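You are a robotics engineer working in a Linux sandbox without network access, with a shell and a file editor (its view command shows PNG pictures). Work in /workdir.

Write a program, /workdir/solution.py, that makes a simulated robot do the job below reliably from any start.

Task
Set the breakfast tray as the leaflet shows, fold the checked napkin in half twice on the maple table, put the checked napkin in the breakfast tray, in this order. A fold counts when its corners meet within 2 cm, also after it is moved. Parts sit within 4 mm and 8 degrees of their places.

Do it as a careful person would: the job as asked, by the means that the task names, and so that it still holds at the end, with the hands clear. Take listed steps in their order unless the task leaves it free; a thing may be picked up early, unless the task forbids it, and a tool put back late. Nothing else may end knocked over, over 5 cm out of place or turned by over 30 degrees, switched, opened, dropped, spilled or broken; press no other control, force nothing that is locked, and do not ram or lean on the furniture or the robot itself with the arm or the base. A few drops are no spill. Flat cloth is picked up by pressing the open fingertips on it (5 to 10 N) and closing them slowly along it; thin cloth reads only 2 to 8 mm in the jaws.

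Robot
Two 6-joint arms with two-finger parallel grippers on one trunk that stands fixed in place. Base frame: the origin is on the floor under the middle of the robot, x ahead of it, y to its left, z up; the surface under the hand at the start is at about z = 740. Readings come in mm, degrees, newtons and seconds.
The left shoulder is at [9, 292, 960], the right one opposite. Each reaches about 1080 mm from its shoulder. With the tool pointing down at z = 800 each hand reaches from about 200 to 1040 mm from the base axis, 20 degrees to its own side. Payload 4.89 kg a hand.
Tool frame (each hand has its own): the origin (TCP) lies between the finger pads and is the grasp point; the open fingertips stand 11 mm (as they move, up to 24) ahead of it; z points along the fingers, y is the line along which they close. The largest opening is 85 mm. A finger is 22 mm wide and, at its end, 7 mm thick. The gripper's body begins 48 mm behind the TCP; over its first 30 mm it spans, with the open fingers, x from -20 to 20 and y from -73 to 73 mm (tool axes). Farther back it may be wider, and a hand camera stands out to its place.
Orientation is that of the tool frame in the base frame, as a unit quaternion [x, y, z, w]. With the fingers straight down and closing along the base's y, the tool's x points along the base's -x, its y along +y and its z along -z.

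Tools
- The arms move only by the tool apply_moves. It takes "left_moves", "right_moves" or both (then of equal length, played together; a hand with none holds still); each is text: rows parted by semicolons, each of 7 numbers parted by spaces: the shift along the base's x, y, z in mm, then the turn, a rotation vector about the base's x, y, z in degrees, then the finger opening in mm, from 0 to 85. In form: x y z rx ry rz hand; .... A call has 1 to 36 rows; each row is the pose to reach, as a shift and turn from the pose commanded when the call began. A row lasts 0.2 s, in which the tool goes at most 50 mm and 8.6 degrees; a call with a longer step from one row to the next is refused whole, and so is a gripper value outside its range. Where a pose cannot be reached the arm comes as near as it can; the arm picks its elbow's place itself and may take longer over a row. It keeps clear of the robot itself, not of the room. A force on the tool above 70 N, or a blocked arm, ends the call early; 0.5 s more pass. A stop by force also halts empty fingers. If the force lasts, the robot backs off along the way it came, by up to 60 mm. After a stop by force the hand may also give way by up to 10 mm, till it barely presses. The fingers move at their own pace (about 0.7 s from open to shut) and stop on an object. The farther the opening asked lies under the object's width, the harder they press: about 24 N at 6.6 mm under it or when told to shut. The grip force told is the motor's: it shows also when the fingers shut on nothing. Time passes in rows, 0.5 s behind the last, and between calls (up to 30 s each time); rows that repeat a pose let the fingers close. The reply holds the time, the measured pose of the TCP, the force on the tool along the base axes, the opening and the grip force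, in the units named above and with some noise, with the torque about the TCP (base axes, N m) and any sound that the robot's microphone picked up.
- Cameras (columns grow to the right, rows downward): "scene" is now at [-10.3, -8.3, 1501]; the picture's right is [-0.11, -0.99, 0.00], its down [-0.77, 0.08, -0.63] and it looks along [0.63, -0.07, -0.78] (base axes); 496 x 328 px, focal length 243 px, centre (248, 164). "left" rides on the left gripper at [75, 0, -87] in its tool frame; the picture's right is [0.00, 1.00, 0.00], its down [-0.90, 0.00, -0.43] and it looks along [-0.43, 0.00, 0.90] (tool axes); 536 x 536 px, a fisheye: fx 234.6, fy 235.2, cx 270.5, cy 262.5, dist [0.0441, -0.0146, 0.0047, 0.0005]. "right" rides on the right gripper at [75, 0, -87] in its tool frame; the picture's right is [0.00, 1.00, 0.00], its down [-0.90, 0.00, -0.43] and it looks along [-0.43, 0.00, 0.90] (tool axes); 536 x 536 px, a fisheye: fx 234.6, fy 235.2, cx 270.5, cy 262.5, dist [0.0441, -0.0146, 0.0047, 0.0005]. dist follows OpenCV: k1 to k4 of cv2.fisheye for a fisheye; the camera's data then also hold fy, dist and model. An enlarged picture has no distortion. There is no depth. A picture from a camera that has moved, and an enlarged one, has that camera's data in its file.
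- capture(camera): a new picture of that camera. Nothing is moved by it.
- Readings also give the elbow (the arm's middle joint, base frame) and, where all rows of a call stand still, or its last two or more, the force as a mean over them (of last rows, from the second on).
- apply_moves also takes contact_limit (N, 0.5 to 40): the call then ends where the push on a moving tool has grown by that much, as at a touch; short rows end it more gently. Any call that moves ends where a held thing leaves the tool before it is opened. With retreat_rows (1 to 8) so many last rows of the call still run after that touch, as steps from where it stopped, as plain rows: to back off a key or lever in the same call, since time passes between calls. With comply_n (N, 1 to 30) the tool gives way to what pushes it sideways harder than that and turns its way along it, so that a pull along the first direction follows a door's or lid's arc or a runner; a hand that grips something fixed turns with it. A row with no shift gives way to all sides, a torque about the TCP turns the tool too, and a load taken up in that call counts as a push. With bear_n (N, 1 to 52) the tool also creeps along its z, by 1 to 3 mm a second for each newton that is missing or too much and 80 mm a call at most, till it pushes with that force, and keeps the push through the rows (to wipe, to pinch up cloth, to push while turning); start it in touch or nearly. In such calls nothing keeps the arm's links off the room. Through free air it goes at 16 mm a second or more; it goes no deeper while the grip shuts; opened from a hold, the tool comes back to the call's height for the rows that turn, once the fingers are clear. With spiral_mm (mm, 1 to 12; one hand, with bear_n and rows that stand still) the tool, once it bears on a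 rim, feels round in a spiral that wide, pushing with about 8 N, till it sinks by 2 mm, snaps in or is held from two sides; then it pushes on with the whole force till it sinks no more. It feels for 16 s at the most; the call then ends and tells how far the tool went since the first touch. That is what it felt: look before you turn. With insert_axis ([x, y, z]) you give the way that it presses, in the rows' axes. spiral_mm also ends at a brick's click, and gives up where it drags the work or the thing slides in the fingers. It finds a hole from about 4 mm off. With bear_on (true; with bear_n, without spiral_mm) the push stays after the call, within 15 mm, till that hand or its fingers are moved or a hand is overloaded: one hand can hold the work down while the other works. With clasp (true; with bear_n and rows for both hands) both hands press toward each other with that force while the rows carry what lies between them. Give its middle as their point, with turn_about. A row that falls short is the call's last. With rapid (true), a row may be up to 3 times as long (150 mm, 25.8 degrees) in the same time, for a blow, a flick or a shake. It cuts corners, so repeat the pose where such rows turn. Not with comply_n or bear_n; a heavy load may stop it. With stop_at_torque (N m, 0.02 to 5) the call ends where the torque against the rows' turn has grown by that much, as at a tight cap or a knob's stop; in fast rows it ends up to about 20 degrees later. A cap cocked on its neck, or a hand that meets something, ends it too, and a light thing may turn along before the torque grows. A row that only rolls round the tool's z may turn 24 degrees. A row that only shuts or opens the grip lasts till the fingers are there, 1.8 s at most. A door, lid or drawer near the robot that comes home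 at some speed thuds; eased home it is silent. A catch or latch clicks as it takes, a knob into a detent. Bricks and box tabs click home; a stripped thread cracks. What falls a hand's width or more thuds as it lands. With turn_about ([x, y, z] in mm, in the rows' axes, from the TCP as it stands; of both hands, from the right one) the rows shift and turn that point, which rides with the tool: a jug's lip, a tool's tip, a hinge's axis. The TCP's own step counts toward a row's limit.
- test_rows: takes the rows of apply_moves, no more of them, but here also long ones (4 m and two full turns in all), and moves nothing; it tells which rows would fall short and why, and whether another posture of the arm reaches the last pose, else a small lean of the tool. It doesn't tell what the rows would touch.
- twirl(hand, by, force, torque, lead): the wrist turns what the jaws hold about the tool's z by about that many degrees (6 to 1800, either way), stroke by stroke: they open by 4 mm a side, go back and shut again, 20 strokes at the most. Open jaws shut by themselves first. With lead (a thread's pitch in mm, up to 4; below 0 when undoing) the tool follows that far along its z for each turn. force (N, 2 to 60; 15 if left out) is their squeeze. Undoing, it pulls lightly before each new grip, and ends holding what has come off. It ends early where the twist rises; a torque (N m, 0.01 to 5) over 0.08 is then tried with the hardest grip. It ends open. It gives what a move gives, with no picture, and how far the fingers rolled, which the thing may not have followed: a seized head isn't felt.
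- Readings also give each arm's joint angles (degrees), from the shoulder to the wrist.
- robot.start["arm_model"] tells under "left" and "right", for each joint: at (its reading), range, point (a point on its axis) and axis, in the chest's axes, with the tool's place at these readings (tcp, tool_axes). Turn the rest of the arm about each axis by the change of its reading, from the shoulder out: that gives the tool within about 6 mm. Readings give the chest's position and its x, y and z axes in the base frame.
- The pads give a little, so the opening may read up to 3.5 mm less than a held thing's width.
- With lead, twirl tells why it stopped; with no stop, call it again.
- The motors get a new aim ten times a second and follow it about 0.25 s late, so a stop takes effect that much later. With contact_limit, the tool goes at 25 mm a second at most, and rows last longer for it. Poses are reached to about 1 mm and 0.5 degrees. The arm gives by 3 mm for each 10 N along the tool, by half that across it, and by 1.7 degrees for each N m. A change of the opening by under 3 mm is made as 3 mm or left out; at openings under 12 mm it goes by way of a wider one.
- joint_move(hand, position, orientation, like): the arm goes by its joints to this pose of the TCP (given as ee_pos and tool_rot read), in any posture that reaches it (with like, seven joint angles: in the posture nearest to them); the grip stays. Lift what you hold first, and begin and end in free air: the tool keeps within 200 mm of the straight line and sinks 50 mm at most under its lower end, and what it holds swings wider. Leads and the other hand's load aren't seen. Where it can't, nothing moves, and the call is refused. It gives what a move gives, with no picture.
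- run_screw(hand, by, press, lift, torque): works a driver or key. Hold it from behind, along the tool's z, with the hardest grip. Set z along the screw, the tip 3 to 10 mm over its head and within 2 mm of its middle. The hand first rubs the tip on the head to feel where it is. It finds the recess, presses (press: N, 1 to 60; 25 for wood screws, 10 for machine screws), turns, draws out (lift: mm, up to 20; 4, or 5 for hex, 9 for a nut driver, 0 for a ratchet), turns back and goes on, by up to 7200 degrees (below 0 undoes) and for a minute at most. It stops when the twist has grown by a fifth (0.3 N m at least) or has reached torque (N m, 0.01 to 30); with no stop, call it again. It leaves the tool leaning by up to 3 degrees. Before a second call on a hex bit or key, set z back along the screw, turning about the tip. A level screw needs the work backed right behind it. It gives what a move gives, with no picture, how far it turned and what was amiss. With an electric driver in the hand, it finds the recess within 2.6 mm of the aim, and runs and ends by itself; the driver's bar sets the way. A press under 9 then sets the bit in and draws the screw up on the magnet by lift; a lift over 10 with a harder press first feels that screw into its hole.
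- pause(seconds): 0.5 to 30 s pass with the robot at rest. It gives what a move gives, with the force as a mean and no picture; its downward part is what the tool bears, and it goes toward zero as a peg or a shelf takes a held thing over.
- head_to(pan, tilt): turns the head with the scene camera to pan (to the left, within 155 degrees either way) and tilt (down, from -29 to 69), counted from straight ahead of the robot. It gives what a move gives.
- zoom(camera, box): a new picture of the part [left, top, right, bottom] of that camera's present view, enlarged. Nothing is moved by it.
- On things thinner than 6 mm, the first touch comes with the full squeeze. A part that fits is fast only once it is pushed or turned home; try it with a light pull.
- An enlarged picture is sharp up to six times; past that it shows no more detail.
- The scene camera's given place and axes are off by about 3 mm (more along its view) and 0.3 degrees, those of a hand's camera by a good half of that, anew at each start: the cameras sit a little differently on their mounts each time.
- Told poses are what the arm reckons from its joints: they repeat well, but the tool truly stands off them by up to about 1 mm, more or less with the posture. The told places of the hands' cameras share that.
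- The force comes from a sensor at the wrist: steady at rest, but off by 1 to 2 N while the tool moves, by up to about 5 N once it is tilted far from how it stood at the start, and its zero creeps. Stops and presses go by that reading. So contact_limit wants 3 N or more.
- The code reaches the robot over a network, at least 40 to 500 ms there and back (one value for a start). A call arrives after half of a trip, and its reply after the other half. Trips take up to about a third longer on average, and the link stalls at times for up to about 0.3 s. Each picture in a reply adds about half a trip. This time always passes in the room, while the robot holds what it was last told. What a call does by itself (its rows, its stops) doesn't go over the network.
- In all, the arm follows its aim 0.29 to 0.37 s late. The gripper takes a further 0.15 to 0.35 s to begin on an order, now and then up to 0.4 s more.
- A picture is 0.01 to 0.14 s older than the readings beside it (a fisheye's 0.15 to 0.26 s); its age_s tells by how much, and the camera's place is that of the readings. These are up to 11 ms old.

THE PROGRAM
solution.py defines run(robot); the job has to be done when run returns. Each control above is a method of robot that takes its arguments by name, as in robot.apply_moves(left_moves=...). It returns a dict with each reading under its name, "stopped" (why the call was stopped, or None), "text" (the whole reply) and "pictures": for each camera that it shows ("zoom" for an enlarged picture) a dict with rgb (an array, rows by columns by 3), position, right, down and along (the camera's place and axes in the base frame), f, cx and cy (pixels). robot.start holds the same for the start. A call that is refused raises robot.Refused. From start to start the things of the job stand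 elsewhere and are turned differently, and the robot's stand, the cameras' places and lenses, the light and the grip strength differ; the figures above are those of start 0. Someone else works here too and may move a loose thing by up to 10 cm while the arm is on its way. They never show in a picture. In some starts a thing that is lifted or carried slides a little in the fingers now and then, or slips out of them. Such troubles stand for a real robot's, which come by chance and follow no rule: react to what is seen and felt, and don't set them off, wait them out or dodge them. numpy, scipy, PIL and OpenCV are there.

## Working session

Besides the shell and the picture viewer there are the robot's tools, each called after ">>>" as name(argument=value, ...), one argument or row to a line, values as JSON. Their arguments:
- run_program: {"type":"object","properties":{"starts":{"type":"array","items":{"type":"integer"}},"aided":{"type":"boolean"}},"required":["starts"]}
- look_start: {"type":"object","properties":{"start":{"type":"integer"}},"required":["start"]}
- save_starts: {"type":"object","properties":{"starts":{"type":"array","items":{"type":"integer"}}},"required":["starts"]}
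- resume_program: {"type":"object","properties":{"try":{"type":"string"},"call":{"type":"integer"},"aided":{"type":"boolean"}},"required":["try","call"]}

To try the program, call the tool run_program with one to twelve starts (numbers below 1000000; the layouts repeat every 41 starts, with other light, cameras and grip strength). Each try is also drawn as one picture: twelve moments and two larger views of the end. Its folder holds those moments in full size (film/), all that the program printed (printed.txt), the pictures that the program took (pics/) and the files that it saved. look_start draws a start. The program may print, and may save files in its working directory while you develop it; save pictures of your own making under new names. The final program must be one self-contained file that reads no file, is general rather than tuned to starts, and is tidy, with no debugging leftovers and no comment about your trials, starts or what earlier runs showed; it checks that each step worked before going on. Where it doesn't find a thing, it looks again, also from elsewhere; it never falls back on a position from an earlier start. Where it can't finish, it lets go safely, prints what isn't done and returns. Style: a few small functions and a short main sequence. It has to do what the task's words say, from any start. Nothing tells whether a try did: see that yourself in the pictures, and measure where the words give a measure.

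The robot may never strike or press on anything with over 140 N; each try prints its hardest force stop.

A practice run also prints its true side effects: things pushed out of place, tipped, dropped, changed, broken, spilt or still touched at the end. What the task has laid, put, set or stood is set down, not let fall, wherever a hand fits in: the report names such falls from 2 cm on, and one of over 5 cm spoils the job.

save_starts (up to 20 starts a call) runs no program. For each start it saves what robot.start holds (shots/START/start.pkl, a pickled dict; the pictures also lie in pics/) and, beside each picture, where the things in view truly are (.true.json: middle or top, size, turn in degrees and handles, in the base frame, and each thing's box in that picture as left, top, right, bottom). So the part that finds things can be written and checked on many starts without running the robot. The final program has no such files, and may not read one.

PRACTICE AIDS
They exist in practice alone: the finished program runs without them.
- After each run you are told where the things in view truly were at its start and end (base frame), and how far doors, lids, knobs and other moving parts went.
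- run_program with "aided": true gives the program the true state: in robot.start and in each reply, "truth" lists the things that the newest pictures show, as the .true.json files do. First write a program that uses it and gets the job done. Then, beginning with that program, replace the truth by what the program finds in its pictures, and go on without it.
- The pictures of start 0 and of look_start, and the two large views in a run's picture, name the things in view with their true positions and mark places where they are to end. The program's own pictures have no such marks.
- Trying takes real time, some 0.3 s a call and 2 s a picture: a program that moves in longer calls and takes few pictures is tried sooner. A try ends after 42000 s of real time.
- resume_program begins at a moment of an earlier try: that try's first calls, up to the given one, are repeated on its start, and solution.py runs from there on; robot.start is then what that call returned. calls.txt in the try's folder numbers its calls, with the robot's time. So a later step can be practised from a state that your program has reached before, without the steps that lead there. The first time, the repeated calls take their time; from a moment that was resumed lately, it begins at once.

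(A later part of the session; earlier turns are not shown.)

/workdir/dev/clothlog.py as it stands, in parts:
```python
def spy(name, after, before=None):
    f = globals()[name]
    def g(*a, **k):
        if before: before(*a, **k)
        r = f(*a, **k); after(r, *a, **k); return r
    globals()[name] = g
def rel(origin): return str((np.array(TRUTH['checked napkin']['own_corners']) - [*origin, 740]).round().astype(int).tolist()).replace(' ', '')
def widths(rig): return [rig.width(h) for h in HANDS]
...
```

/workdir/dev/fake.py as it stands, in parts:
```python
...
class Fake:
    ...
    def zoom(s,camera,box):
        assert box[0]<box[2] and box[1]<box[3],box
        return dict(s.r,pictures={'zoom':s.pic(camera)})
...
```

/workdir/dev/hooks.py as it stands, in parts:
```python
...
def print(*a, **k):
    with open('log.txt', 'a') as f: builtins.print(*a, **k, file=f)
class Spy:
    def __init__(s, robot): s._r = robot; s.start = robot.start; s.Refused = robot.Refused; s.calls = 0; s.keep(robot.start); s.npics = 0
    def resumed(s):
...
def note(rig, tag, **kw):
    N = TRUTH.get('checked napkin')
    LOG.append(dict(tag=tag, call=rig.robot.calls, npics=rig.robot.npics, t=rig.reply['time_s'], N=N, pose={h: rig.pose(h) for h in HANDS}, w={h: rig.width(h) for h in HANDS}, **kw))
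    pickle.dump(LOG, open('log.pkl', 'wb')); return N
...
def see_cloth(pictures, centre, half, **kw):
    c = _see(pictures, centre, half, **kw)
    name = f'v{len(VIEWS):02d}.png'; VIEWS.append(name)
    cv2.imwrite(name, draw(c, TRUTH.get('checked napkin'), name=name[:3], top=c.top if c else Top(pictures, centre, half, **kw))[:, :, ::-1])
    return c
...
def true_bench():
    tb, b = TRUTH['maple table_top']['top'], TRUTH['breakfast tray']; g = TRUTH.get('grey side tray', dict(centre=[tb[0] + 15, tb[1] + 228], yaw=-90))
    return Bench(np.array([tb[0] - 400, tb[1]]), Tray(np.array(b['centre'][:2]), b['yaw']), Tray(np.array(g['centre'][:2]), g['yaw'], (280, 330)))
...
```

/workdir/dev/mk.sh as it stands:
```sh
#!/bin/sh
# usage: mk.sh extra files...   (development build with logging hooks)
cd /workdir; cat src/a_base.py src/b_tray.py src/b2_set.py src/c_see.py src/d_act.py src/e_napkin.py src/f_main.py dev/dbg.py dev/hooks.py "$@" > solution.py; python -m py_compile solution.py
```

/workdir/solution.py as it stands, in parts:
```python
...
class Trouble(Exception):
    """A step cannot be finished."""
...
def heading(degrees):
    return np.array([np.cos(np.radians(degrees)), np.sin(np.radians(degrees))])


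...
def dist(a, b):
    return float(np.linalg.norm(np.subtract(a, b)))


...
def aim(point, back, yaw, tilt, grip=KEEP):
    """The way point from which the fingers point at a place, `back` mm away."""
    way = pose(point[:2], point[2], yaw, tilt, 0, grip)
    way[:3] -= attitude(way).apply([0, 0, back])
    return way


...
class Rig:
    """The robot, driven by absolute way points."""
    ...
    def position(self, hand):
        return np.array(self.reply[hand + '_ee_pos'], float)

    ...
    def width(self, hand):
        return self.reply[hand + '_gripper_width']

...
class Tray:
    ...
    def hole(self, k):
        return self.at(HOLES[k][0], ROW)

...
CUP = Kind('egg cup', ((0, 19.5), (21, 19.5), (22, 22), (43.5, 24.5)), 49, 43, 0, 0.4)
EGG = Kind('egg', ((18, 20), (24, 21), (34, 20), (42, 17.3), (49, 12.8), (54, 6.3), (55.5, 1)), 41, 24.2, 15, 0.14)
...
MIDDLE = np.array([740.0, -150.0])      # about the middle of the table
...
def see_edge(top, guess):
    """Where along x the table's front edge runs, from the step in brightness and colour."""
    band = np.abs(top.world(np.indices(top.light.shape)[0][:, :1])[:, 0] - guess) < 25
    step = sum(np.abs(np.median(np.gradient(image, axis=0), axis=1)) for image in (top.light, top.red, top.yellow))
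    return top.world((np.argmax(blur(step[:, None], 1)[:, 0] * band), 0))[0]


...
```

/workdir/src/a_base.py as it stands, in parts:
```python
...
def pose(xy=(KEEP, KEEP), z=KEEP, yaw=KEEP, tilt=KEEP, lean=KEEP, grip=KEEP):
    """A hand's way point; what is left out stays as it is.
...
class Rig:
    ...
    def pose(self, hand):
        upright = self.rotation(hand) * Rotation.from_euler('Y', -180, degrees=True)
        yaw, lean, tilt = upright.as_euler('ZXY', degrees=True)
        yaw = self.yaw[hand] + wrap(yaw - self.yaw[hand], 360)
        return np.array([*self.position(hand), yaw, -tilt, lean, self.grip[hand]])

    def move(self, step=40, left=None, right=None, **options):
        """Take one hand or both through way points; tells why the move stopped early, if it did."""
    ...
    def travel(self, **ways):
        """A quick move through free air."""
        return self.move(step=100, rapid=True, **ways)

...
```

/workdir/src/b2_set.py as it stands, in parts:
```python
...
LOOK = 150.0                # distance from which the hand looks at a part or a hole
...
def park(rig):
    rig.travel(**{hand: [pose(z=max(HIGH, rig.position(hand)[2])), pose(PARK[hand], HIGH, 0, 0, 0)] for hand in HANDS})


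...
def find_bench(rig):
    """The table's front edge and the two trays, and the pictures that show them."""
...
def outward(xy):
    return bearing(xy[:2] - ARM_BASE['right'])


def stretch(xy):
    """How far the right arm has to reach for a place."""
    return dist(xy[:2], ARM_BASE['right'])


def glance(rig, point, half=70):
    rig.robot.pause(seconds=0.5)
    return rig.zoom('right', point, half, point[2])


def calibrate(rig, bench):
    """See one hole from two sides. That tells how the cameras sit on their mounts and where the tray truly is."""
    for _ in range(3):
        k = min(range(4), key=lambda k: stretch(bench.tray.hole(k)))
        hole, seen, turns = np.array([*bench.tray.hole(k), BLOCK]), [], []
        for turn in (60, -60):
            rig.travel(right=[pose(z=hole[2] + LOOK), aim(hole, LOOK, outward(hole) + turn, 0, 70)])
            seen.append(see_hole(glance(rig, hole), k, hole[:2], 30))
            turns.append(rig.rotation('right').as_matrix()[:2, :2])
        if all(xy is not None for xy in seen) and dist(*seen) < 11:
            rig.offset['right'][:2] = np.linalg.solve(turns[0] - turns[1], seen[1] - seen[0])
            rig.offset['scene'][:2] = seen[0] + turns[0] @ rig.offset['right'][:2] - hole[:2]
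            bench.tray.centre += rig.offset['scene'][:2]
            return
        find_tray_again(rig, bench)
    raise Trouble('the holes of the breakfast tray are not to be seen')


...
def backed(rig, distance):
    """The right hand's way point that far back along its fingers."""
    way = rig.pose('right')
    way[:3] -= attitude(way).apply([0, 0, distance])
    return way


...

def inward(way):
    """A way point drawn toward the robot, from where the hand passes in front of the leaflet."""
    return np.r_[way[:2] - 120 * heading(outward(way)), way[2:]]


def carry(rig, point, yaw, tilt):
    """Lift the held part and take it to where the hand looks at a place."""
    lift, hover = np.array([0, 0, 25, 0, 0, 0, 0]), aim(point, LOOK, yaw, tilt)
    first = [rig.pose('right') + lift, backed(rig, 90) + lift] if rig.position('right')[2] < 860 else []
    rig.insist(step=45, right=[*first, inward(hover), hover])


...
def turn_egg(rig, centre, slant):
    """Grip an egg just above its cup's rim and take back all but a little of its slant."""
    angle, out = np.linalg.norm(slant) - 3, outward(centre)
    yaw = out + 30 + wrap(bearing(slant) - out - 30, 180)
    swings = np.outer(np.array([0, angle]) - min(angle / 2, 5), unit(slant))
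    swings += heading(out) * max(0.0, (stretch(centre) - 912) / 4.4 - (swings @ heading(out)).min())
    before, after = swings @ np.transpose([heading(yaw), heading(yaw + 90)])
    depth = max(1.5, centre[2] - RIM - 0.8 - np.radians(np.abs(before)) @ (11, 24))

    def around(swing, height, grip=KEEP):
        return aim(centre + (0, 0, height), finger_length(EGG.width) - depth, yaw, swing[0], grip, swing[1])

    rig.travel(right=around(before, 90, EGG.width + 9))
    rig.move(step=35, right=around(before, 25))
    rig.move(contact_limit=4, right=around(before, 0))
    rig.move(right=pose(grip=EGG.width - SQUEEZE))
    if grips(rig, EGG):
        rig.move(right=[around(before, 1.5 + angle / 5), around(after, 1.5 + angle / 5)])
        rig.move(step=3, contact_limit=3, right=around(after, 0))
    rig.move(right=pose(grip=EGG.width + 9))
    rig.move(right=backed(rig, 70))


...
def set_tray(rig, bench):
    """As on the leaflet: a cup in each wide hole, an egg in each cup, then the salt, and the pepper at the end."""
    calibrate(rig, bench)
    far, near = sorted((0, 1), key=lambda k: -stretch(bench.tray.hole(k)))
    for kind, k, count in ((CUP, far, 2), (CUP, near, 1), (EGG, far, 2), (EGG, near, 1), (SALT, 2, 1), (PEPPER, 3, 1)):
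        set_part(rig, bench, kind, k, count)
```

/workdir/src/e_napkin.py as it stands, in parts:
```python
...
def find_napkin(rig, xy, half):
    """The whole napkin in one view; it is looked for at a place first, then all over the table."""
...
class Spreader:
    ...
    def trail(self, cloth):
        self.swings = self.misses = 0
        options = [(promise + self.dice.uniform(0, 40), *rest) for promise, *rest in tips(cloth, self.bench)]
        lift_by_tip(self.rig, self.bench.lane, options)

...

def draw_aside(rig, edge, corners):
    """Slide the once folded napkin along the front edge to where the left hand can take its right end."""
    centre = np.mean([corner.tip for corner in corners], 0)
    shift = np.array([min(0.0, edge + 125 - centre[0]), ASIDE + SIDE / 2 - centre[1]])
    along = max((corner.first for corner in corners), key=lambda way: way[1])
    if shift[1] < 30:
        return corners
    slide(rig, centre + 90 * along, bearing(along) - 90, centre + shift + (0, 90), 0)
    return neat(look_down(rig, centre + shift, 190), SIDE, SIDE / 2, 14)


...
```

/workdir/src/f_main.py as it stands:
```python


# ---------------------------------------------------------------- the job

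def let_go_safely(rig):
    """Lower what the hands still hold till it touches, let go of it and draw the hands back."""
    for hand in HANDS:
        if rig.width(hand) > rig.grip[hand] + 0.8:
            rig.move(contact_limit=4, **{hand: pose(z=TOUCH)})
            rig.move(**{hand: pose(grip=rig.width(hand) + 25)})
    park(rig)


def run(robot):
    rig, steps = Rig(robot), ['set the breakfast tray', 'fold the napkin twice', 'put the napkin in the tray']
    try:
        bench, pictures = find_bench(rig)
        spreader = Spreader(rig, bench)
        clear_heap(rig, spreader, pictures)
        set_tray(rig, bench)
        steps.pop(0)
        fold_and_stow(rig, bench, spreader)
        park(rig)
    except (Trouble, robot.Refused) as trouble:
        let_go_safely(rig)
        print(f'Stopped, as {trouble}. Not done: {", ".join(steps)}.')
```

```bash
cd /workdir; python - <<'E'
s=open('/workdir/src/e_napkin.py').read()
s=s.replace('''def draw_aside(''','''def clear_heap(rig, bench, spreader, pictures):
    """Trail the crumpled napkin to the front of the table, where it is out of the way of the parts."""
    heap = see_cloth(pictures, MIDDLE, 700, scale=2.0)
    view = heap.centre if heap else MIDDLE, 150
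    for _ in range(5):
        cloth = find_napkin(rig, *view)
        if cloth.centre[0] < bench.front[0] + 200:
            bench.front[0] = see_edge(cloth.top, bench.front[0])
            return
        spreader.trail(cloth)
        view = bench.lane + (130, 0), 250
    raise Trouble('the napkin cannot be drawn out')


def draw_aside(''')
open('/workdir/src/e_napkin.py','w').write(s)
s=open('/workdir/src/f_main.py').read()
s=s.replace("clear_heap(rig, spreader, pictures)","clear_heap(rig, bench, spreader, pictures)")
open('/workdir/src/f_main.py','w').write(s)
s=open('/workdir/dev/clothlog.py').read()
a,b=s.index("def spy"),s.index("def rel(")
f=s[a:b]; open('/workdir/dev/clothlog.py','w').write(s[:a]+s[b:])
h=open('/workdir/dev/hooks.py').read(); h=h.replace("s.calls = 0; s.keep","s.calls = 0; s.latest = []; s.keep")
open('/workdir/dev/hooks.py','w').write(h+f)
E
cat > dev/traylog.py <<'E'
NAME = {'egg cup': 'egg cup', 'egg': 'boiled egg', 'salt shaker': 'small salt shaker', 'pepper shaker': 'small pepper shaker'}; RIG = []
def fmt(v, d=1): return str(np.round(np.asarray(v, float), d).tolist()).replace(' ', '').replace('.0,', ',').replace('.0]', ']')
def true_part(kind, xy):
    c = [t for t in RIG[0].robot.latest if t['name'] == NAME[kind.name] and 'centre' in t and dist(t['centre'][:2], xy[:2]) < 60]
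    return min(c, key=lambda t: dist(t['centre'][:2], xy[:2])) if c else None
def _off(kind, xy):
    t = true_part(kind, xy); return fmt(xy[:2] - np.array(t['centre'][:2])) if t else '?'
spy('glance', lambda r, rig, point, half=70: note(rig, 'glance' if half == 70 else 'egg', truth=rig.robot.latest, point=np.array(point), offset=rig.offset['right'].copy()))
spy('calibrate', lambda r, rig, bench: print('\ncalib', fmt(rig.offset['right'][:2]), fmt(rig.offset['scene'][:2]), 'breakfast tray' in TRUTH and fmt(bench.tray.centre - TRUTH['breakfast tray']['centre'][:2]), end=''))
spy('find_part', lambda r, rig, bench, kind, *a: print(f'\n{kind.name[:6]:6} t{rig.reply["time_s"]:.0f} c{rig.robot.calls} found', _off(kind, r), end=''))
spy('pick_up', lambda r, rig, kind, foot, yaw, tilt: print(f' tilt {tilt:.0f} see', _off(kind, foot), f'w {rig.width("right")}', '' if r else 'MISS', end=''))
spy('see_seat', lambda r, rig, bench, kind, k, *a: print(f' w {rig.width("right")} seat', r is not None and fmt(r[:2] - bench.tray.hole(k)), r is not None and kind is EGG and _off(CUP, r), end=''))
spy('lower', lambda r, rig, kind, foot, yaw, tilt: print(' high', fmt(rig.position('right') - aim(foot + (0, 0, kind.waist), kind.ahead, yaw, tilt)[:3]), '' if r else 'NOT IN', end=''))
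spy('sits', lambda r, rig, kind, foot: print(' sits' if r else ' NOT SEEN', end=''))
spy('find_tray_again', lambda r, *a: print(' TRAY AGAIN', end=''))
def _egg(r, rig, centre):
    t = true_part(EGG, centre); print('\n    egg', r and (fmt(r[0] - centre) + ' ' + fmt(r[1]) + f' {np.hypot(*r[1]):.1f}'), 'true', t and t['tilt'], end='')
spy('look_at_egg', _egg)
def _withdraw(rig, opening):
    if rig.robot.start.get('truth') and 45 < opening < 55 and rig.position('right')[2] > 800:
        rig.zoom('right', rig.position('right')[:2], 50, 795); t = true_part(EGG, rig.position('right'))
        print(' rel', t and true_part(CUP, rig.position('right')) and fmt(np.array(t['centre']) - [*true_part(CUP, rig.position('right'))['centre'][:2], 797]), end='')
spy('withdraw', lambda *a: None, _withdraw)
_grips = grips
def grips(rig, kind):
    if kind is EGG and rig.position('right')[2] > 805 and rig.position('right')[2] < 825: print(f' turn w {rig.width("right")}', end='')
    return _grips(rig, kind)
E
cat > dev/e16.py <<'E'
def run(robot):
    rig = Rig(Spy(robot)); RIG.append(rig)
    try:
        bench, pictures = find_bench(rig); set_tray(rig, bench); print('\nDONE', end='')
    except Exception as e:
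        import traceback; print('\nEND', traceback.format_exc()[-400:] if not isinstance(e, Trouble) else e); let_go_safely(rig)
    print(' t', rig.reply['time_s'], 'real', round(time.time() - T0))
E
dev/mk.sh dev/traylog.py dev/e16.py && cat > dev/fake2.py <<'E'
"""dry run of the tray code with perception replaced by the truth"""
import sys; sys.path.insert(0,'/workdir/dev')
from fake import *
spec=importlib.util.spec_from_file_location('sol','/workdir/solution.py'); m=importlib.util.module_from_spec(spec); spec.loader.exec_module(m)
for n in map(int,sys.argv[1:]):
    os.chdir(tempfile.mkdtemp()); f=Fake(n); T=f.start['truth']; am=f.apply_moves; m.RIG.clear(); m.TRUTH.clear()
    def apply_moves(**k):
        r=am(**k); w=r['right_gripper_width']-4; r['right_gripper_width']=w+4.5 if round(w,1) in (43.5,35.5,24.5) else w; return r
    f.apply_moves=apply_moves
    P={k:[np.array([*t['centre'][:2],m.FLOOR]) for t in T if t['name']==v] for k,v in m.NAME.items()}
    def see_parts(p,kind,foot,radius,scale=0.5):
        if radius<100: return [np.array(foot,float)]
        return list(P[kind.name])
    pk=m.pick_up
    def pick_up(rig,kind,foot,*a):
        P[kind.name]=[q for q in P[kind.name] if m.dist(q[:2],foot[:2])>5]; return pk(rig,kind,foot,*a)
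    D=np.random.default_rng(n); cnt=[0]
    def see_egg(p,g,rim): cnt[0]+=1; return (np.array(g),m.heading(D.uniform(0,360))*[30,10,3][(cnt[0]-1)%3])
    keep=m.see_parts,m.see_hole,m.see_egg,m.find_bench,m.pick_up
    m.see_parts,m.see_hole,m.see_egg,m.find_bench,m.pick_up=see_parts,lambda p,k,xy,r:np.array(xy),see_egg,lambda rig:(m.park(rig),(m.true_bench(),0))[1],pick_up
    m.run(f); m.pick_up=pk; print(n,open('log.txt').read()[-(2500 if len(sys.argv)==2 else 26):].strip())
E
python dev/fake2.py 3 2>&1 | tail -50
```

```text
UNREACHABLE right [ 974. -472.  907.] False [-12.  74.   5.  80.  90. -68.]
UNREACHABLE right [ 974. -472.  907.] False [-12.  74.   5.  80.  90. -68.]
UNREACHABLE right [ 974. -472.  907.] False [-12.  74.   5.  80.  90. -68.]
UNREACHABLE right [ 974. -472.  907.] False [-12.  74.   5.  80.  90. -68.]
UNREACHABLE right [ 974. -472.  907.] False [-12.  74.   6.  80.  90. -51.]
UNREACHABLE right [ 974. -472.  907.] False [-12.  75.   4.  79.  90. -34.]
UNREACHABLE right [ 974. -472.  907.] False [-12.  71.  13.  84.  90. -17.]
UNREACHABLE right [ 974. -472.  907.] False [-12.  84. -15.  69.  90.   0.]
UNREACHABLE right [ 974. -472.  907.] False [-12.  71.  12.  84.  90.  17.]
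UNREACHABLE right [ 974. -472.  907.] False [-12.  71.  13.  84.  90.  34.]
UNREACHABLE right [ 974. -472.  907.] False [-12.  83. -12.  71.  90.  52.]
UNREACHABLE right [ 974. -472.  907.] False [-12.  83. -12.  71.  90.  52.]
UNREACHABLE right [ 978. -405.  904.] False [ -7.  75.   6.  82.  92. -38.]
UNREACHABLE right [ 978. -405.  904.] False [ -7.  75.   6.  82.  92. -38.]
UNREACHABLE right [ 978. -405.  904.] False [ -7.  75.   6.  82.  93. -92.]
UNREACHABLE right [ 978. -405.  904.] False [ -7.  75.   6.  82.  93. -92.]
UNREACHABLE right [ 974. -453.  884.] False [ -7.  79.   0.  81. 102. -37.]
UNREACHABLE right [ 974. -453.  885.] False [ -7.  79.   0.  81. 102. -37.]
UNREACHABLE right [ 974. -453.  885.] False [ -7.  79.   0.  81. 102. -37.]
UNREACHABLE right [ 974. -471.  903.] False [-11.  80.  -5.  76.  92. -45.]
UNREACHABLE right [ 974. -471.  903.] False [-11.  80.  -5.  76.  92. -45.]
3 calib [-0,-0] [0,0] [0,0]
egg cu t8 c8 found [0,0] tilt 12 see [0,0] w 48.0  w 48.0 seat [0,0] False high [-0,-0,-12]  sits
egg cu t24 c25 found [0,0] tilt 11 see [0,0] w 48.0  w 48.0 seat [0,0] False high [0,-0,-12]  sits
egg    t41 c42 found [0,0] tilt 16 see [0,0] w 40.0  w 40.0 seat [0,0] ? high [0,0,-12] 
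    egg [0,0,0] [25.8,15.4] 30.0 true None turn w 40.0
    egg [0,0,0] [0.8,10] 10.0 true None turn w 40.0
    egg [0,0,0] [0.9,-2.8] 3.0 true None sits
egg    t92 c94 found [0,0] tilt 26 see [0,0] w 40.0  w 40.0 seat [0,0] ? high [-0,0,-12] 
    egg [0,0,0] [-26.1,-14.8] 30.0 true None turn w 40.0
    egg [0,0,0] [8.3,5.6] 10.0 true None turn w 40.0
    egg [0,0,0] [-2.7,1.2] 3.0 true None sits
salt s t143 c146 found [0,0] tilt 11 see [0,0] w 29.0  w 29.0 seat [0,0] False high [-0,0,-12]  sits
pepper t160 c163 found [0,0] tilt 12 see [0,0] w 29.0  w 29.0 seat [0,0] False high [-0,-0,-12]  sits
DONE t 177.1 real 1
```

```bash
cd /workdir; python - <<'E'
s=open('/workdir/src/b2_set.py').read()
a,b=s.index("def inward"),s.index("def carry")
s=s[:a]+s[b:]
s=s.replace('''def glance(''','''def inward(way, distance=120):
    """A way point drawn toward the right arm's base, clear of the leaflet and of the end of its reach."""
    return np.r_[way[:2] - distance * heading(outward(way)), way[2:]]


def glance(''')
s=s.replace("rig.travel(right=[pose(z=hole[2] + LOOK), aim(hole, LOOK, outward(hole) + turn, 0, 70)])",
 "rig.travel(right=inward(aim(hole, LOOK, outward(hole) + turn, 0, 70), max(0.0, stretch(hole) - 860)))")
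s=s.replace("rig.travel(right=around(before, 90, EGG.width + 9))","rig.travel(right=inward(around(before, 85, EGG.width + 9), 20))")
s=s.replace("rig.move(right=backed(rig, 70))","rig.move(right=[backed(rig, 35), inward(backed(rig, 70), 20)])")
open('/workdir/src/b2_set.py','w').write(s)
E
dev/mk.sh dev/traylog.py dev/e16.py; python dev/fake2.py $(seq 0 39) 2>&1 | awk '/UNREACH/{n++; l=$0; next} {printf "%s [%d %s] ", $1, n, substr(l,19,20); n=0; l=""}'
```

```text
0 [0 ] DONE [0 ] 1 [0 ] DONE [0 ] 2 [0 ] DONE [0 ] 3 [0 ] DONE [0 ] 4 [0 ] DONE [0 ] 5 [0 ] DONE [0 ] 6 [0 ] DONE [0 ] 7 [0 ] DONE [0 ] 8 [0 ] DONE [0 ] 9 [0 ] DONE [0 ] 10 [0 ] DONE [0 ] 11 [0 ] DONE [0 ] 12 [0 ] DONE [0 ] 13 [0 ] DONE [0 ] 14 [0 ] DONE [0 ] 15 [0 ] DONE [0 ] 16 [0 ] DONE [0 ] 17 [0 ] DONE [0 ] 18 [0 ] DONE [0 ] 19 [0 ] DONE [0 ] 20 [0 ] DONE [0 ] 21 [0 ] DONE [0 ] 22 [0 ] DONE [0 ] 23 [0 ] DONE [0 ] 24 [0 ] DONE [0 ] 25 [0 ] DONE [0 ] 26 [0 ] DONE [0 ] 27 [0 ] DONE [0 ] 28 [0 ] DONE [0 ] 29 [0 ] DONE [0 ] 30 [0 ] DONE [0 ] 31 [0 ] DONE [0 ] 32 [0 ] DONE [0 ] 33 [0 ] DONE [0 ] 34 [0 ] DONE [0 ] 35 [0 ] DONE [0 ] 36 [0 ] DONE [0 ] 37 [0 ] DONE [0 ] 38 [0 ] DONE [0 ] 39 [0 ] DONE [0 ] 
```

>>> run_program(
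  starts=[3,17,0,2,5,8,11,14,20,26,33,36],
  aided=true,
)

```text
start 3: the program ran to its end; ended at 434 s after 252 calls; force stops 0; side effects: none; picture: runs/022_start3/film.png
truly, at the start (base frame, mm): breakfast tray middle [852.0, -486.0, 751.0], turned -94.0 degrees; egg cup middle [714.0, 206.0, 766.0], turned -87.0 degrees; boiled egg middle [824.0, 214.0, 772.0], turned -87.0 degrees; egg cup middle [719.0, 126.0, 766.0], turned -87.0 degrees; boiled egg middle [829.0, 134.0, 772.0], turned -87.0 degrees; small salt shaker middle [634.0, 121.0, 772.0], turned -87.0 degrees; small pepper shaker middle [629.0, 201.0, 772.0], turned -87.0 degrees; checked napkin middle [672.0, -176.0, 761.0], its own corners [[764.0, -171.0, 743.0], [698.0, -241.0, 741.0], [706.0, -264.0, 748.0], [556.0, -110.0, 741.0]], 25% lying open; maple table top [722.0, -40.0, 740.0], turned -90.0 degrees; breakfast tray top [813.0, -483.0, 745.0], turned -94.0 degrees; grey side tray middle [734.0, 207.0, 749.0], turned -87.0 degrees
truly, at the end (base frame, mm): breakfast tray middle [846.0, -482.0, 751.0], turned -95.0 degrees; egg cup middle [969.0, -471.0, 767.0], turned -94.0 degrees; boiled egg middle [967.0, -472.0, 797.0], turned -85.0 degrees; egg cup middle [974.0, -405.0, 767.0], turned -93.0 degrees; boiled egg middle [977.0, -404.0, 797.0], turned -78.0 degrees; small salt shaker middle [963.0, -530.0, 773.0], turned -179.0 degrees; small pepper shaker middle [630.0, 201.0, 772.0], turned -87.0 degrees; checked napkin middle [672.0, -176.0, 761.0], its own corners [[764.0, -171.0, 743.0], [698.0, -241.0, 741.0], [706.0, -264.0, 748.0], [556.0, -110.0, 741.0]], 25% lying open; maple table top [722.0, -40.0, 740.0], turned -90.0 degrees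; breakfast tray top [808.0, -479.0, 745.0], turned -95.0 degrees; teal t-shirt middle [706.0, 499.0, 777.0], its own corners (two of the hem, then the upper outer ends) [[623.0, 490.0, 746.0], [693.0, 504.0, 745.0], [752.0, 402.0, 745.0], [647.0, 574.0, 745.0]], the middle of its top edge [794.0, 474.0, 746.0], 20% lying open; small white wash tub middle [707.0, 485.0, 782.0], turned -90.0 degrees
truly, parts that move: trash can lid turns from 0 (shut) to 94 (open) degrees: -0 at the start, -0 to -0 on the way, -0 at the end

start 17: the program ran to its end; ended at 357 s after 224 calls; force stops 0; side effects: none; picture: runs/022_start17/film.png
truly, at the start (base frame, mm): breakfast tray middle [723.0, -439.0, 751.0], turned 28.0 degrees; egg cup middle [722.0, 137.0, 766.0], turned -86.0 degrees; boiled egg middle [832.0, 146.0, 772.0], turned -86.0 degrees; egg cup middle [727.0, 57.0, 766.0], turned -86.0 degrees; boiled egg middle [837.0, 66.0, 772.0], turned -86.0 degrees; small salt shaker middle [643.0, 52.0, 772.0], turned -86.0 degrees; small pepper shaker middle [637.0, 132.0, 772.0], turned -86.0 degrees; checked napkin middle [799.0, -161.0, 762.0], its own corners [[863.0, -111.0, 742.0], [819.0, -224.0, 741.0], [838.0, -225.0, 741.0], [715.0, -90.0, 741.0]], 21% lying open; maple table top [722.0, -90.0, 740.0], turned -90.0 degrees; breakfast tray top [741.0, -474.0, 745.0], turned 28.0 degrees; grey side tray middle [742.0, 138.0, 749.0], turned -86.0 degrees
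truly, at the end (base frame, mm): breakfast tray middle [723.0, -439.0, 751.0], turned 28.0 degrees; egg cup middle [589.0, -373.0, 767.0], turned -125.0 degrees; boiled egg middle [591.0, -373.0, 797.0], turned -117.0 degrees; egg cup middle [646.0, -342.0, 767.0], turned -129.0 degrees; boiled egg middle [645.0, -340.0, 797.0], turned -107.0 degrees; small salt shaker middle [700.0, -315.0, 773.0], turned -116.0 degrees; small pepper shaker middle [751.0, -289.0, 773.0], turned -120.0 degrees; checked napkin middle [799.0, -161.0, 762.0], its own corners [[863.0, -111.0, 742.0], [819.0, -224.0, 741.0], [838.0, -225.0, 741.0], [715.0, -90.0, 741.0]], 21% lying open; maple table top [722.0, -90.0, 740.0], turned -90.0 degrees; breakfast tray top [741.0, -474.0, 745.0], turned 28.0 degrees; teal t-shirt middle [706.0, 449.0, 777.0], its own corners (two of the hem, then the upper outer ends) [[623.0, 440.0, 746.0], [693.0, 454.0, 745.0], [752.0, 352.0, 745.0], [647.0, 524.0, 745.0]], the middle of its top edge [794.0, 424.0, 746.0], 20% lying open; breakfast tray leaflet middle [1027.0, -170.0, 873.0], turned -90.0 degrees; small white wash tub middle [707.0, 435.0, 782.0], turned -90.0 degrees

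start 0: the program ran to its end; ended at 291 s after 219 calls; force stops 0; side effects: none; picture: runs/022_start0/film.png
truly, at the start (base frame, mm): breakfast tray middle [704.0, -436.0, 751.0], turned -14.0 degrees; egg cup middle [717.0, 141.0, 766.0], turned -87.0 degrees; boiled egg middle [826.0, 148.0, 772.0], turned -87.0 degrees; egg cup middle [720.0, 61.0, 766.0], turned -87.0 degrees; boiled egg middle [830.0, 68.0, 772.0], turned -87.0 degrees; small salt shaker middle [635.0, 58.0, 772.0], turned -87.0 degrees; small pepper shaker middle [632.0, 137.0, 772.0], turned -87.0 degrees; checked napkin middle [800.0, -199.0, 763.0], its own corners [[850.0, -143.0, 749.0], [838.0, -255.0, 741.0], [856.0, -261.0, 741.0], [728.0, -199.0, 741.0]], 20% lying open; maple table top [722.0, -90.0, 740.0], turned -90.0 degrees; breakfast tray top [694.0, -474.0, 745.0], turned -14.0 degrees; grey side tray middle [737.0, 142.0, 749.0], turned -87.0 degrees
truly, at the end (base frame, mm): breakfast tray middle [703.0, -436.0, 751.0], turned -14.0 degrees; egg cup middle [648.0, -297.0, 767.0], turned -117.0 degrees; boiled egg middle [650.0, -296.0, 797.0], turned -109.0 degrees; egg cup middle [710.0, -313.0, 767.0], turned -115.0 degrees; boiled egg middle [710.0, -315.0, 797.0], turned -107.0 degrees; small salt shaker middle [769.0, -328.0, 773.0], turned -119.0 degrees; small pepper shaker middle [823.0, -342.0, 773.0], turned -122.0 degrees; checked napkin middle [800.0, -199.0, 763.0], its own corners [[850.0, -143.0, 749.0], [838.0, -255.0, 741.0], [856.0, -261.0, 741.0], [728.0, -199.0, 741.0]], 20% lying open; maple table top [722.0, -90.0, 740.0], turned -90.0 degrees; breakfast tray top [694.0, -474.0, 745.0], turned -14.0 degrees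; breakfast tray leaflet middle [1027.0, -170.0, 873.0], turned -90.0 degrees; teal t-shirt middle [705.0, 450.0, 777.0], its own corners (two of the hem, then the upper outer ends) [[623.0, 440.0, 746.0], [693.0, 454.0, 745.0], [752.0, 352.0, 745.0], [647.0, 524.0, 745.0]], the middle of its top edge [794.0, 424.0, 746.0], 20% lying open; small white wash tub middle [707.0, 435.0, 782.0], turned -90.0 degrees

start 2: the program ran to its end; ended at 234 s after 159 calls; force stops 0; side effects: none; picture: runs/022_start2/film.png
truly, at the start (base frame, mm): breakfast tray middle [817.0, -522.0, 751.0], turned 79.0 degrees; egg cup middle [722.0, 178.0, 766.0], turned -89.0 degrees; boiled egg middle [832.0, 181.0, 772.0], turned -89.0 degrees; egg cup middle [723.0, 98.0, 766.0], turned -89.0 degrees; boiled egg middle [833.0, 101.0, 772.0], turned -89.0 degrees; small salt shaker middle [638.0, 96.0, 772.0], turned -89.0 degrees; small pepper shaker middle [637.0, 176.0, 772.0], turned -89.0 degrees; checked napkin middle [761.0, -177.0, 762.0], its own corners [[813.0, -115.0, 762.0], [802.0, -260.0, 741.0], [806.0, -260.0, 741.0], [689.0, -119.0, 741.0]], 21% lying open; maple table top [722.0, -40.0, 740.0], turned -90.0 degrees; breakfast tray top [855.0, -530.0, 745.0], turned 79.0 degrees; grey side tray middle [742.0, 178.0, 749.0], turned -89.0 degrees
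truly, at the end (base frame, mm): breakfast tray middle [817.0, -522.0, 751.0], turned 79.0 degrees; egg cup middle [693.0, -522.0, 767.0], turned -98.0 degrees; boiled egg middle [692.0, -521.0, 797.0], turned -92.0 degrees; egg cup middle [682.0, -587.0, 767.0], turned 177.0 degrees; boiled egg middle [684.0, -588.0, 797.0], turned -178.0 degrees; small salt shaker middle [705.0, -462.0, 773.0], turned -97.0 degrees; small pepper shaker middle [716.0, -407.0, 773.0], turned -101.0 degrees; checked napkin middle [761.0, -177.0, 762.0], its own corners [[813.0, -115.0, 762.0], [802.0, -260.0, 741.0], [806.0, -260.0, 741.0], [689.0, -119.0, 741.0]], 21% lying open; maple table top [722.0, -40.0, 740.0], turned -90.0 degrees; breakfast tray top [855.0, -530.0, 745.0], turned 79.0 degrees; teal t-shirt middle [705.0, 500.0, 777.0], its own corners (two of the hem, then the upper outer ends) [[623.0, 490.0, 746.0], [693.0, 504.0, 745.0], [752.0, 402.0, 745.0], [647.0, 574.0, 745.0]], the middle of its top edge [794.0, 474.0, 746.0], 20% lying open; small white wash tub middle [707.0, 485.0, 782.0], turned -90.0 degrees
truly, parts that move: trash can lid turns from 0 (shut) to 94 (open) degrees: -0 at the start, -0 to -0 on the way, -0 at the end

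start 5: the program ran to its end; ended at 330 s after 190 calls; force stops 0; side effects: none; picture: runs/022_start5/film.png
truly, at the start (base frame, mm): breakfast tray middle [678.0, -298.0, 751.0], turned -112.0 degrees; egg cup middle [714.0, 246.0, 766.0], turned -91.0 degrees; boiled egg middle [824.0, 246.0, 772.0], turned -91.0 degrees; egg cup middle [713.0, 166.0, 766.0], turned -91.0 degrees; boiled egg middle [823.0, 166.0, 772.0], turned -91.0 degrees; small salt shaker middle [628.0, 167.0, 772.0], turned -91.0 degrees; small pepper shaker middle [629.0, 247.0, 772.0], turned -91.0 degrees; checked napkin middle [736.0, -84.0, 762.0], its own corners [[789.0, -28.0, 741.0], [764.0, -142.0, 741.0], [766.0, -150.0, 748.0], [664.0, -22.0, 742.0]], 22% lying open; maple table top [722.0, 10.0, 740.0], turned -90.0 degrees; breakfast tray top [642.0, -283.0, 745.0], turned -112.0 degrees; grey side tray middle [734.0, 246.0, 749.0], turned -91.0 degrees
truly, at the end (base frame, mm): breakfast tray middle [673.0, -296.0, 751.0], turned -113.0 degrees; egg cup middle [794.0, -320.0, 767.0], turned -113.0 degrees; boiled egg middle [794.0, -318.0, 797.0], turned -112.0 degrees; egg cup middle [820.0, -260.0, 767.0], turned -112.0 degrees; boiled egg middle [822.0, -259.0, 797.0], turned -105.0 degrees; small salt shaker middle [770.0, -378.0, 773.0], turned -114.0 degrees; small pepper shaker middle [748.0, -429.0, 773.0], turned -118.0 degrees; checked napkin middle [736.0, -84.0, 762.0], its own corners [[789.0, -28.0, 741.0], [764.0, -142.0, 741.0], [766.0, -150.0, 748.0], [664.0, -22.0, 742.0]], 22% lying open; maple table top [722.0, 10.0, 740.0], turned -90.0 degrees; breakfast tray top [637.0, -281.0, 745.0], turned -113.0 degrees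; teal t-shirt middle [705.0, 550.0, 777.0], its own corners (two of the hem, then the upper outer ends) [[623.0, 540.0, 746.0], [693.0, 554.0, 745.0], [752.0, 452.0, 745.0], [647.0, 624.0, 745.0]], the middle of its top edge [794.0, 524.0, 746.0], 20% lying open; small white wash tub middle [707.0, 535.0, 782.0], turned -90.0 degrees

start 8: the program ran to its end; ended at 317 s after 204 calls; force stops 0; side effects: none; picture: runs/022_start8/film.png
truly, at the start (base frame, mm): breakfast tray middle [665.0, -620.0, 751.0], turned 82.0 degrees; egg cup middle [715.0, 45.0, 766.0], turned -90.0 degrees; boiled egg middle [825.0, 46.0, 772.0], turned -90.0 degrees; egg cup middle [714.0, -35.0, 766.0], turned -90.0 degrees; boiled egg middle [824.0, -34.0, 772.0], turned -90.0 degrees; small salt shaker middle [629.0, -34.0, 772.0], turned -90.0 degrees; small pepper shaker middle [630.0, 46.0, 772.0], turned -90.0 degrees; checked napkin middle [746.0, -263.0, 757.0], its own corners [[824.0, -225.0, 741.0], [767.0, -314.0, 741.0], [775.0, -363.0, 741.0], [633.0, -248.0, 741.0]], 26% lying open; maple table top [722.0, -190.0, 740.0], turned -90.0 degrees; breakfast tray top [704.0, -626.0, 745.0], turned 82.0 degrees; teal t-shirt middle [705.0, 350.0, 777.0], its own corners (two of the hem, then the upper outer ends) [[623.0, 340.0, 746.0], [693.0, 354.0, 745.0], [752.0, 252.0, 745.0], [647.0, 424.0, 745.0]], the middle of its top edge [794.0, 324.0, 746.0], 20% lying open; small white wash tub middle [707.0, 335.0, 782.0], turned -90.0 degrees; fire extinguisher middle [921.0, 811.0, 1109.0], turned 0.0 degrees
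truly, at the end (base frame, mm): breakfast tray middle [665.0, -620.0, 751.0], turned 82.0 degrees; egg cup middle [541.0, -624.0, 767.0], turned -179.0 degrees; boiled egg middle [539.0, -624.0, 797.0], turned -172.0 degrees; egg cup middle [532.0, -690.0, 767.0], turned -172.0 degrees; boiled egg middle [534.0, -690.0, 797.0], turned -164.0 degrees; small salt shaker middle [551.0, -564.0, 773.0], turned -176.0 degrees; small pepper shaker middle [560.0, -509.0, 773.0], turned 180.0 degrees; checked napkin middle [746.0, -263.0, 757.0], its own corners [[824.0, -225.0, 741.0], [767.0, -314.0, 741.0], [775.0, -363.0, 741.0], [633.0, -248.0, 741.0]], 26% lying open; maple table top [722.0, -190.0, 740.0], turned -90.0 degrees; breakfast tray top [704.0, -626.0, 745.0], turned 82.0 degrees; teal t-shirt middle [705.0, 350.0, 777.0], its own corners (two of the hem, then the upper outer ends) [[623.0, 340.0, 746.0], [693.0, 354.0, 745.0], [752.0, 252.0, 745.0], [647.0, 424.0, 745.0]], the middle of its top edge [794.0, 324.0, 746.0], 20% lying open

start 11: the program ran to its end; ended at 280 s after 184 calls; force stops 0; side effects: none; picture: runs/022_start11/film.png
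truly, at the start (base frame, mm): breakfast tray middle [806.0, -638.0, 751.0], turned 89.0 degrees; egg cup middle [764.0, 35.0, 766.0], turned -92.0 degrees; boiled egg middle [874.0, 32.0, 772.0], turned -92.0 degrees; egg cup middle [761.0, -45.0, 766.0], turned -92.0 degrees; boiled egg middle [871.0, -48.0, 772.0], turned -92.0 degrees; small salt shaker middle [676.0, -42.0, 772.0], turned -92.0 degrees; small pepper shaker middle [679.0, 38.0, 772.0], turned -92.0 degrees; checked napkin middle [797.0, -260.0, 762.0], its own corners [[848.0, -210.0, 741.0], [825.0, -326.0, 743.0], [836.0, -344.0, 741.0], [732.0, -249.0, 741.0]], 22% lying open; maple table top [772.0, -190.0, 740.0], turned -90.0 degrees; breakfast tray top [845.0, -638.0, 745.0], turned 89.0 degrees; grey side tray middle [784.0, 34.0, 749.0], turned -92.0 degrees
truly, at the end (base frame, mm): breakfast tray middle [806.0, -638.0, 751.0], turned 89.0 degrees; egg cup middle [686.0, -659.0, 767.0], turned -172.0 degrees; boiled egg middle [684.0, -660.0, 797.0], turned -168.0 degrees; egg cup middle [686.0, -725.0, 767.0], turned -168.0 degrees; boiled egg middle [684.0, -724.0, 797.0], turned -160.0 degrees; small salt shaker middle [686.0, -598.0, 773.0], turned -174.0 degrees; small pepper shaker middle [686.0, -543.0, 773.0], turned -175.0 degrees; checked napkin middle [797.0, -260.0, 762.0], its own corners [[848.0, -210.0, 741.0], [825.0, -326.0, 743.0], [836.0, -344.0, 741.0], [732.0, -249.0, 741.0]], 22% lying open; maple table top [772.0, -190.0, 740.0], turned -90.0 degrees; breakfast tray top [845.0, -638.0, 745.0], turned 89.0 degrees

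start 14: the program ran to its end; ended at 297 s after 205 calls; force stops 0; side effects: none; picture: runs/022_start14/film.png
truly, at the start (base frame, mm): breakfast tray middle [724.0, -459.0, 751.0], turned -90.0 degrees; egg cup middle [720.0, 88.0, 766.0], turned -88.0 degrees; boiled egg middle [830.0, 93.0, 772.0], turned -88.0 degrees; egg cup middle [723.0, 8.0, 766.0], turned -88.0 degrees; boiled egg middle [833.0, 14.0, 772.0], turned -88.0 degrees; small salt shaker middle [638.0, 4.0, 772.0], turned -88.0 degrees; small pepper shaker middle [635.0, 84.0, 772.0], turned -88.0 degrees; checked napkin middle [729.0, -212.0, 761.0], its own corners [[799.0, -171.0, 755.0], [744.0, -270.0, 741.0], [763.0, -306.0, 741.0], [676.0, -119.0, 743.0]], 21% lying open; maple table top [722.0, -140.0, 740.0], turned -90.0 degrees; breakfast tray top [685.0, -459.0, 745.0], turned -90.0 degrees; grey side tray middle [740.0, 88.0, 749.0], turned -88.0 degrees
truly, at the end (base frame, mm): breakfast tray middle [724.0, -459.0, 751.0], turned -90.0 degrees; egg cup middle [845.0, -434.0, 767.0], turned -167.0 degrees; boiled egg middle [847.0, -435.0, 797.0], turned -175.0 degrees; egg cup middle [845.0, -368.0, 767.0], turned -78.0 degrees; boiled egg middle [844.0, -371.0, 797.0], turned -71.0 degrees; small salt shaker middle [846.0, -496.0, 773.0], turned -168.0 degrees; small pepper shaker middle [846.0, -552.0, 773.0], turned -173.0 degrees; checked napkin middle [729.0, -212.0, 761.0], its own corners [[799.0, -171.0, 755.0], [744.0, -270.0, 741.0], [763.0, -306.0, 741.0], [676.0, -119.0, 743.0]], 21% lying open; maple table top [722.0, -140.0, 740.0], turned -90.0 degrees; breakfast tray top [685.0, -459.0, 745.0], turned -90.0 degrees; teal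 t-shirt middle [705.0, 400.0, 777.0], its own corners (two of the hem, then the upper outer ends) [[623.0, 390.0, 746.0], [693.0, 404.0, 745.0], [752.0, 302.0, 745.0], [647.0, 474.0, 745.0]], the middle of its top edge [794.0, 374.0, 746.0], 20% lying open; breakfast tray leaflet middle [1027.0, -220.0, 873.0], turned -90.0 degrees; small white wash tub middle [707.0, 385.0, 782.0], turned -90.0 degrees

start 20: the program ran to its end; ended at 277 s after 189 calls; force stops 0; side effects: none; picture: runs/022_start20/film.png
truly, at the start (base frame, mm): breakfast tray middle [710.0, -597.0, 751.0], turned -74.0 degrees; egg cup middle [787.0, 80.0, 766.0], turned -90.0 degrees; boiled egg middle [897.0, 81.0, 772.0], turned -90.0 degrees; egg cup middle [787.0, 0.0, 766.0], turned -90.0 degrees; boiled egg middle [897.0, 1.0, 772.0], turned -90.0 degrees; small salt shaker middle [702.0, 0.0, 772.0], turned -90.0 degrees; small pepper shaker middle [702.0, 80.0, 772.0], turned -90.0 degrees; checked napkin middle [789.0, -221.0, 759.0], its own corners [[846.0, -169.0, 769.0], [819.0, -269.0, 741.0], [825.0, -319.0, 741.0], [702.0, -149.0, 741.0]], 26% lying open; maple table top [772.0, -140.0, 740.0], turned -90.0 degrees; breakfast tray top [673.0, -608.0, 745.0], turned -74.0 degrees; grey side tray middle [807.0, 80.0, 749.0], turned -90.0 degrees
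truly, at the end (base frame, mm): breakfast tray middle [710.0, -597.0, 751.0], turned -74.0 degrees; egg cup middle [801.0, -476.0, 767.0], turned -154.0 degrees; boiled egg middle [801.0, -475.0, 797.0], turned -150.0 degrees; egg cup middle [819.0, -540.0, 767.0], turned -151.0 degrees; boiled egg middle [820.0, -542.0, 797.0], turned -145.0 degrees; small salt shaker middle [836.0, -598.0, 773.0], turned -152.0 degrees; small pepper shaker middle [852.0, -653.0, 773.0], turned -156.0 degrees; checked napkin middle [789.0, -221.0, 759.0], its own corners [[846.0, -169.0, 769.0], [819.0, -269.0, 741.0], [825.0, -319.0, 741.0], [702.0, -149.0, 741.0]], 26% lying open; maple table top [772.0, -140.0, 740.0], turned -90.0 degrees; breakfast tray top [673.0, -608.0, 745.0], turned -74.0 degrees
truly, parts that move: trash can lid turns from 0 (shut) to 94 (open) degrees: -0 at the start, -0 to -0 on the way, -0 at the end

start 26: the program ran to its end; ended at 282 s after 213 calls; force stops 0; side effects: none; picture: runs/022_start26/film.png
truly, at the start (base frame, mm): breakfast tray middle [693.0, -428.0, 751.0], turned -97.0 degrees; egg cup middle [713.0, 170.0, 766.0], turned -85.0 degrees; boiled egg middle [823.0, 181.0, 772.0], turned -85.0 degrees; egg cup middle [720.0, 90.0, 766.0], turned -85.0 degrees; boiled egg middle [830.0, 101.0, 772.0], turned -85.0 degrees; small salt shaker middle [636.0, 83.0, 772.0], turned -85.0 degrees; small pepper shaker middle [629.0, 162.0, 772.0], turned -85.0 degrees; checked napkin middle [760.0, -118.0, 760.0], its own corners [[830.0, -86.0, 748.0], [794.0, -176.0, 741.0], [808.0, -188.0, 741.0], [671.0, -106.0, 741.0]], 21% lying open; maple table top [722.0, -40.0, 740.0], turned -90.0 degrees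; breakfast tray top [654.0, -424.0, 745.0], turned -97.0 degrees; grey side tray middle [733.0, 171.0, 749.0], turned -85.0 degrees
truly, at the end (base frame, mm): breakfast tray middle [689.0, -426.0, 751.0], turned -98.0 degrees; egg cup middle [812.0, -421.0, 767.0], turned -92.0 degrees; boiled egg middle [810.0, -422.0, 797.0], turned -77.0 degrees; egg cup middle [822.0, -357.0, 767.0], turned -90.0 degrees; boiled egg middle [821.0, -359.0, 797.0], turned -83.0 degrees; small salt shaker middle [802.0, -481.0, 773.0], turned -86.0 degrees; small pepper shaker middle [629.0, 162.0, 772.0], turned -85.0 degrees; checked napkin middle [760.0, -118.0, 760.0], its own corners [[830.0, -86.0, 748.0], [794.0, -176.0, 741.0], [808.0, -188.0, 741.0], [671.0, -106.0, 741.0]], 21% lying open; maple table top [722.0, -40.0, 740.0], turned -90.0 degrees; breakfast tray top [650.0, -420.0, 745.0], turned -98.0 degrees; teal t-shirt middle [705.0, 500.0, 777.0], its own corners (two of the hem, then the upper outer ends) [[623.0, 490.0, 746.0], [693.0, 504.0, 745.0], [752.0, 402.0, 745.0], [647.0, 574.0, 745.0]], the middle of its top edge [794.0, 474.0, 746.0], 20% lying open; small white wash tub middle [707.0, 485.0, 782.0], turned -90.0 degrees

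start 33: the program ran to its end; ended at 275 s after 174 calls; force stops 0; side effects: none; picture: runs/022_start33/film.png
truly, at the start (base frame, mm): breakfast tray middle [713.0, -462.0, 751.0], turned -97.0 degrees; egg cup middle [731.0, 90.0, 766.0], turned -90.0 degrees; boiled egg middle [841.0, 92.0, 772.0], turned -90.0 degrees; egg cup middle [731.0, 10.0, 766.0], turned -90.0 degrees; boiled egg middle [841.0, 12.0, 772.0], turned -90.0 degrees; small salt shaker middle [646.0, 10.0, 772.0], turned -90.0 degrees; small pepper shaker middle [646.0, 90.0, 772.0], turned -90.0 degrees; checked napkin middle [715.0, -218.0, 761.0], its own corners [[786.0, -160.0, 742.0], [749.0, -286.0, 741.0], [763.0, -274.0, 741.0], [600.0, -178.0, 741.0]], 24% lying open; maple table top [722.0, -140.0, 740.0], turned -90.0 degrees; breakfast tray top [674.0, -457.0, 745.0], turned -97.0 degrees; grey side tray middle [751.0, 90.0, 749.0], turned -90.0 degrees
truly, at the end (base frame, mm): breakfast tray middle [713.0, -462.0, 751.0], turned -97.0 degrees; egg cup middle [837.0, -454.0, 767.0], turned -89.0 degrees; boiled egg middle [838.0, -452.0, 797.0], turned -82.0 degrees; egg cup middle [843.0, -389.0, 767.0], turned -85.0 degrees; boiled egg middle [843.0, -387.0, 797.0], turned -80.0 degrees; small salt shaker middle [829.0, -515.0, 773.0], turned -88.0 degrees; small pepper shaker middle [823.0, -570.0, 773.0], turned 177.0 degrees; checked napkin middle [715.0, -218.0, 761.0], its own corners [[786.0, -160.0, 742.0], [749.0, -286.0, 741.0], [763.0, -274.0, 741.0], [600.0, -178.0, 741.0]], 24% lying open; maple table top [722.0, -140.0, 740.0], turned -90.0 degrees; breakfast tray top [675.0, -458.0, 745.0], turned -97.0 degrees; teal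 t-shirt middle [705.0, 400.0, 777.0], its own corners (two of the hem, then the upper outer ends) [[623.0, 390.0, 746.0], [693.0, 404.0, 745.0], [752.0, 302.0, 745.0], [647.0, 474.0, 745.0]], the middle of its top edge [794.0, 374.0, 746.0], 20% lying open; small white wash tub middle [707.0, 385.0, 782.0], turned -90.0 degrees

start 36: the program ran to its end; ended at 251 s after 174 calls; force stops 0; side effects: none; picture: runs/022_start36/film.png
truly, at the start (base frame, mm): breakfast tray middle [772.0, -433.0, 751.0], turned 167.0 degrees; egg cup middle [763.0, 131.0, 766.0], turned -86.0 degrees; boiled egg middle [873.0, 139.0, 772.0], turned -86.0 degrees; egg cup middle [768.0, 51.0, 766.0], turned -86.0 degrees; boiled egg middle [878.0, 59.0, 772.0], turned -86.0 degrees; small salt shaker middle [683.0, 45.0, 772.0], turned -86.0 degrees; small pepper shaker middle [678.0, 125.0, 772.0], turned -86.0 degrees; checked napkin middle [810.0, -148.0, 761.0], its own corners [[866.0, -104.0, 742.0], [831.0, -208.0, 742.0], [847.0, -227.0, 741.0], [739.0, -130.0, 741.0]], 21% lying open; maple table top [772.0, -90.0, 740.0], turned -90.0 degrees; breakfast tray top [781.0, -395.0, 745.0], turned 167.0 degrees; grey side tray middle [783.0, 132.0, 749.0], turned -86.0 degrees; small white wash tub middle [757.0, 435.0, 782.0], turned -90.0 degrees; teal t-shirt middle [756.0, 449.0, 777.0], its own corners (two of the hem, then the upper outer ends) [[673.0, 440.0, 746.0], [743.0, 454.0, 745.0], [802.0, 352.0, 745.0], [697.0, 524.0, 745.0]], the middle of its top edge [844.0, 423.0, 746.0], 20% lying open
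truly, at the end (base frame, mm): breakfast tray middle [772.0, -433.0, 751.0], turned 167.0 degrees; egg cup middle [767.0, -555.0, 767.0], turned -137.0 degrees; boiled egg middle [767.0, -554.0, 797.0], turned -132.0 degrees; egg cup middle [832.0, -570.0, 767.0], turned -131.0 degrees; boiled egg middle [833.0, -568.0, 797.0], turned -127.0 degrees; small salt shaker middle [707.0, -542.0, 773.0], turned -134.0 degrees; small pepper shaker middle [653.0, -530.0, 773.0], turned -138.0 degrees; checked napkin middle [810.0, -148.0, 761.0], its own corners [[866.0, -104.0, 742.0], [831.0, -208.0, 742.0], [847.0, -227.0, 741.0], [739.0, -130.0, 741.0]], 21% lying open; maple table top [772.0, -90.0, 740.0], turned -90.0 degrees; breakfast tray top [781.0, -395.0, 745.0], turned 167.0 degrees
truly, parts that move: trash can lid turns from 0 (shut) to 94 (open) degrees: -0 at the start, -0 to -0 on the way, -0 at the end
```

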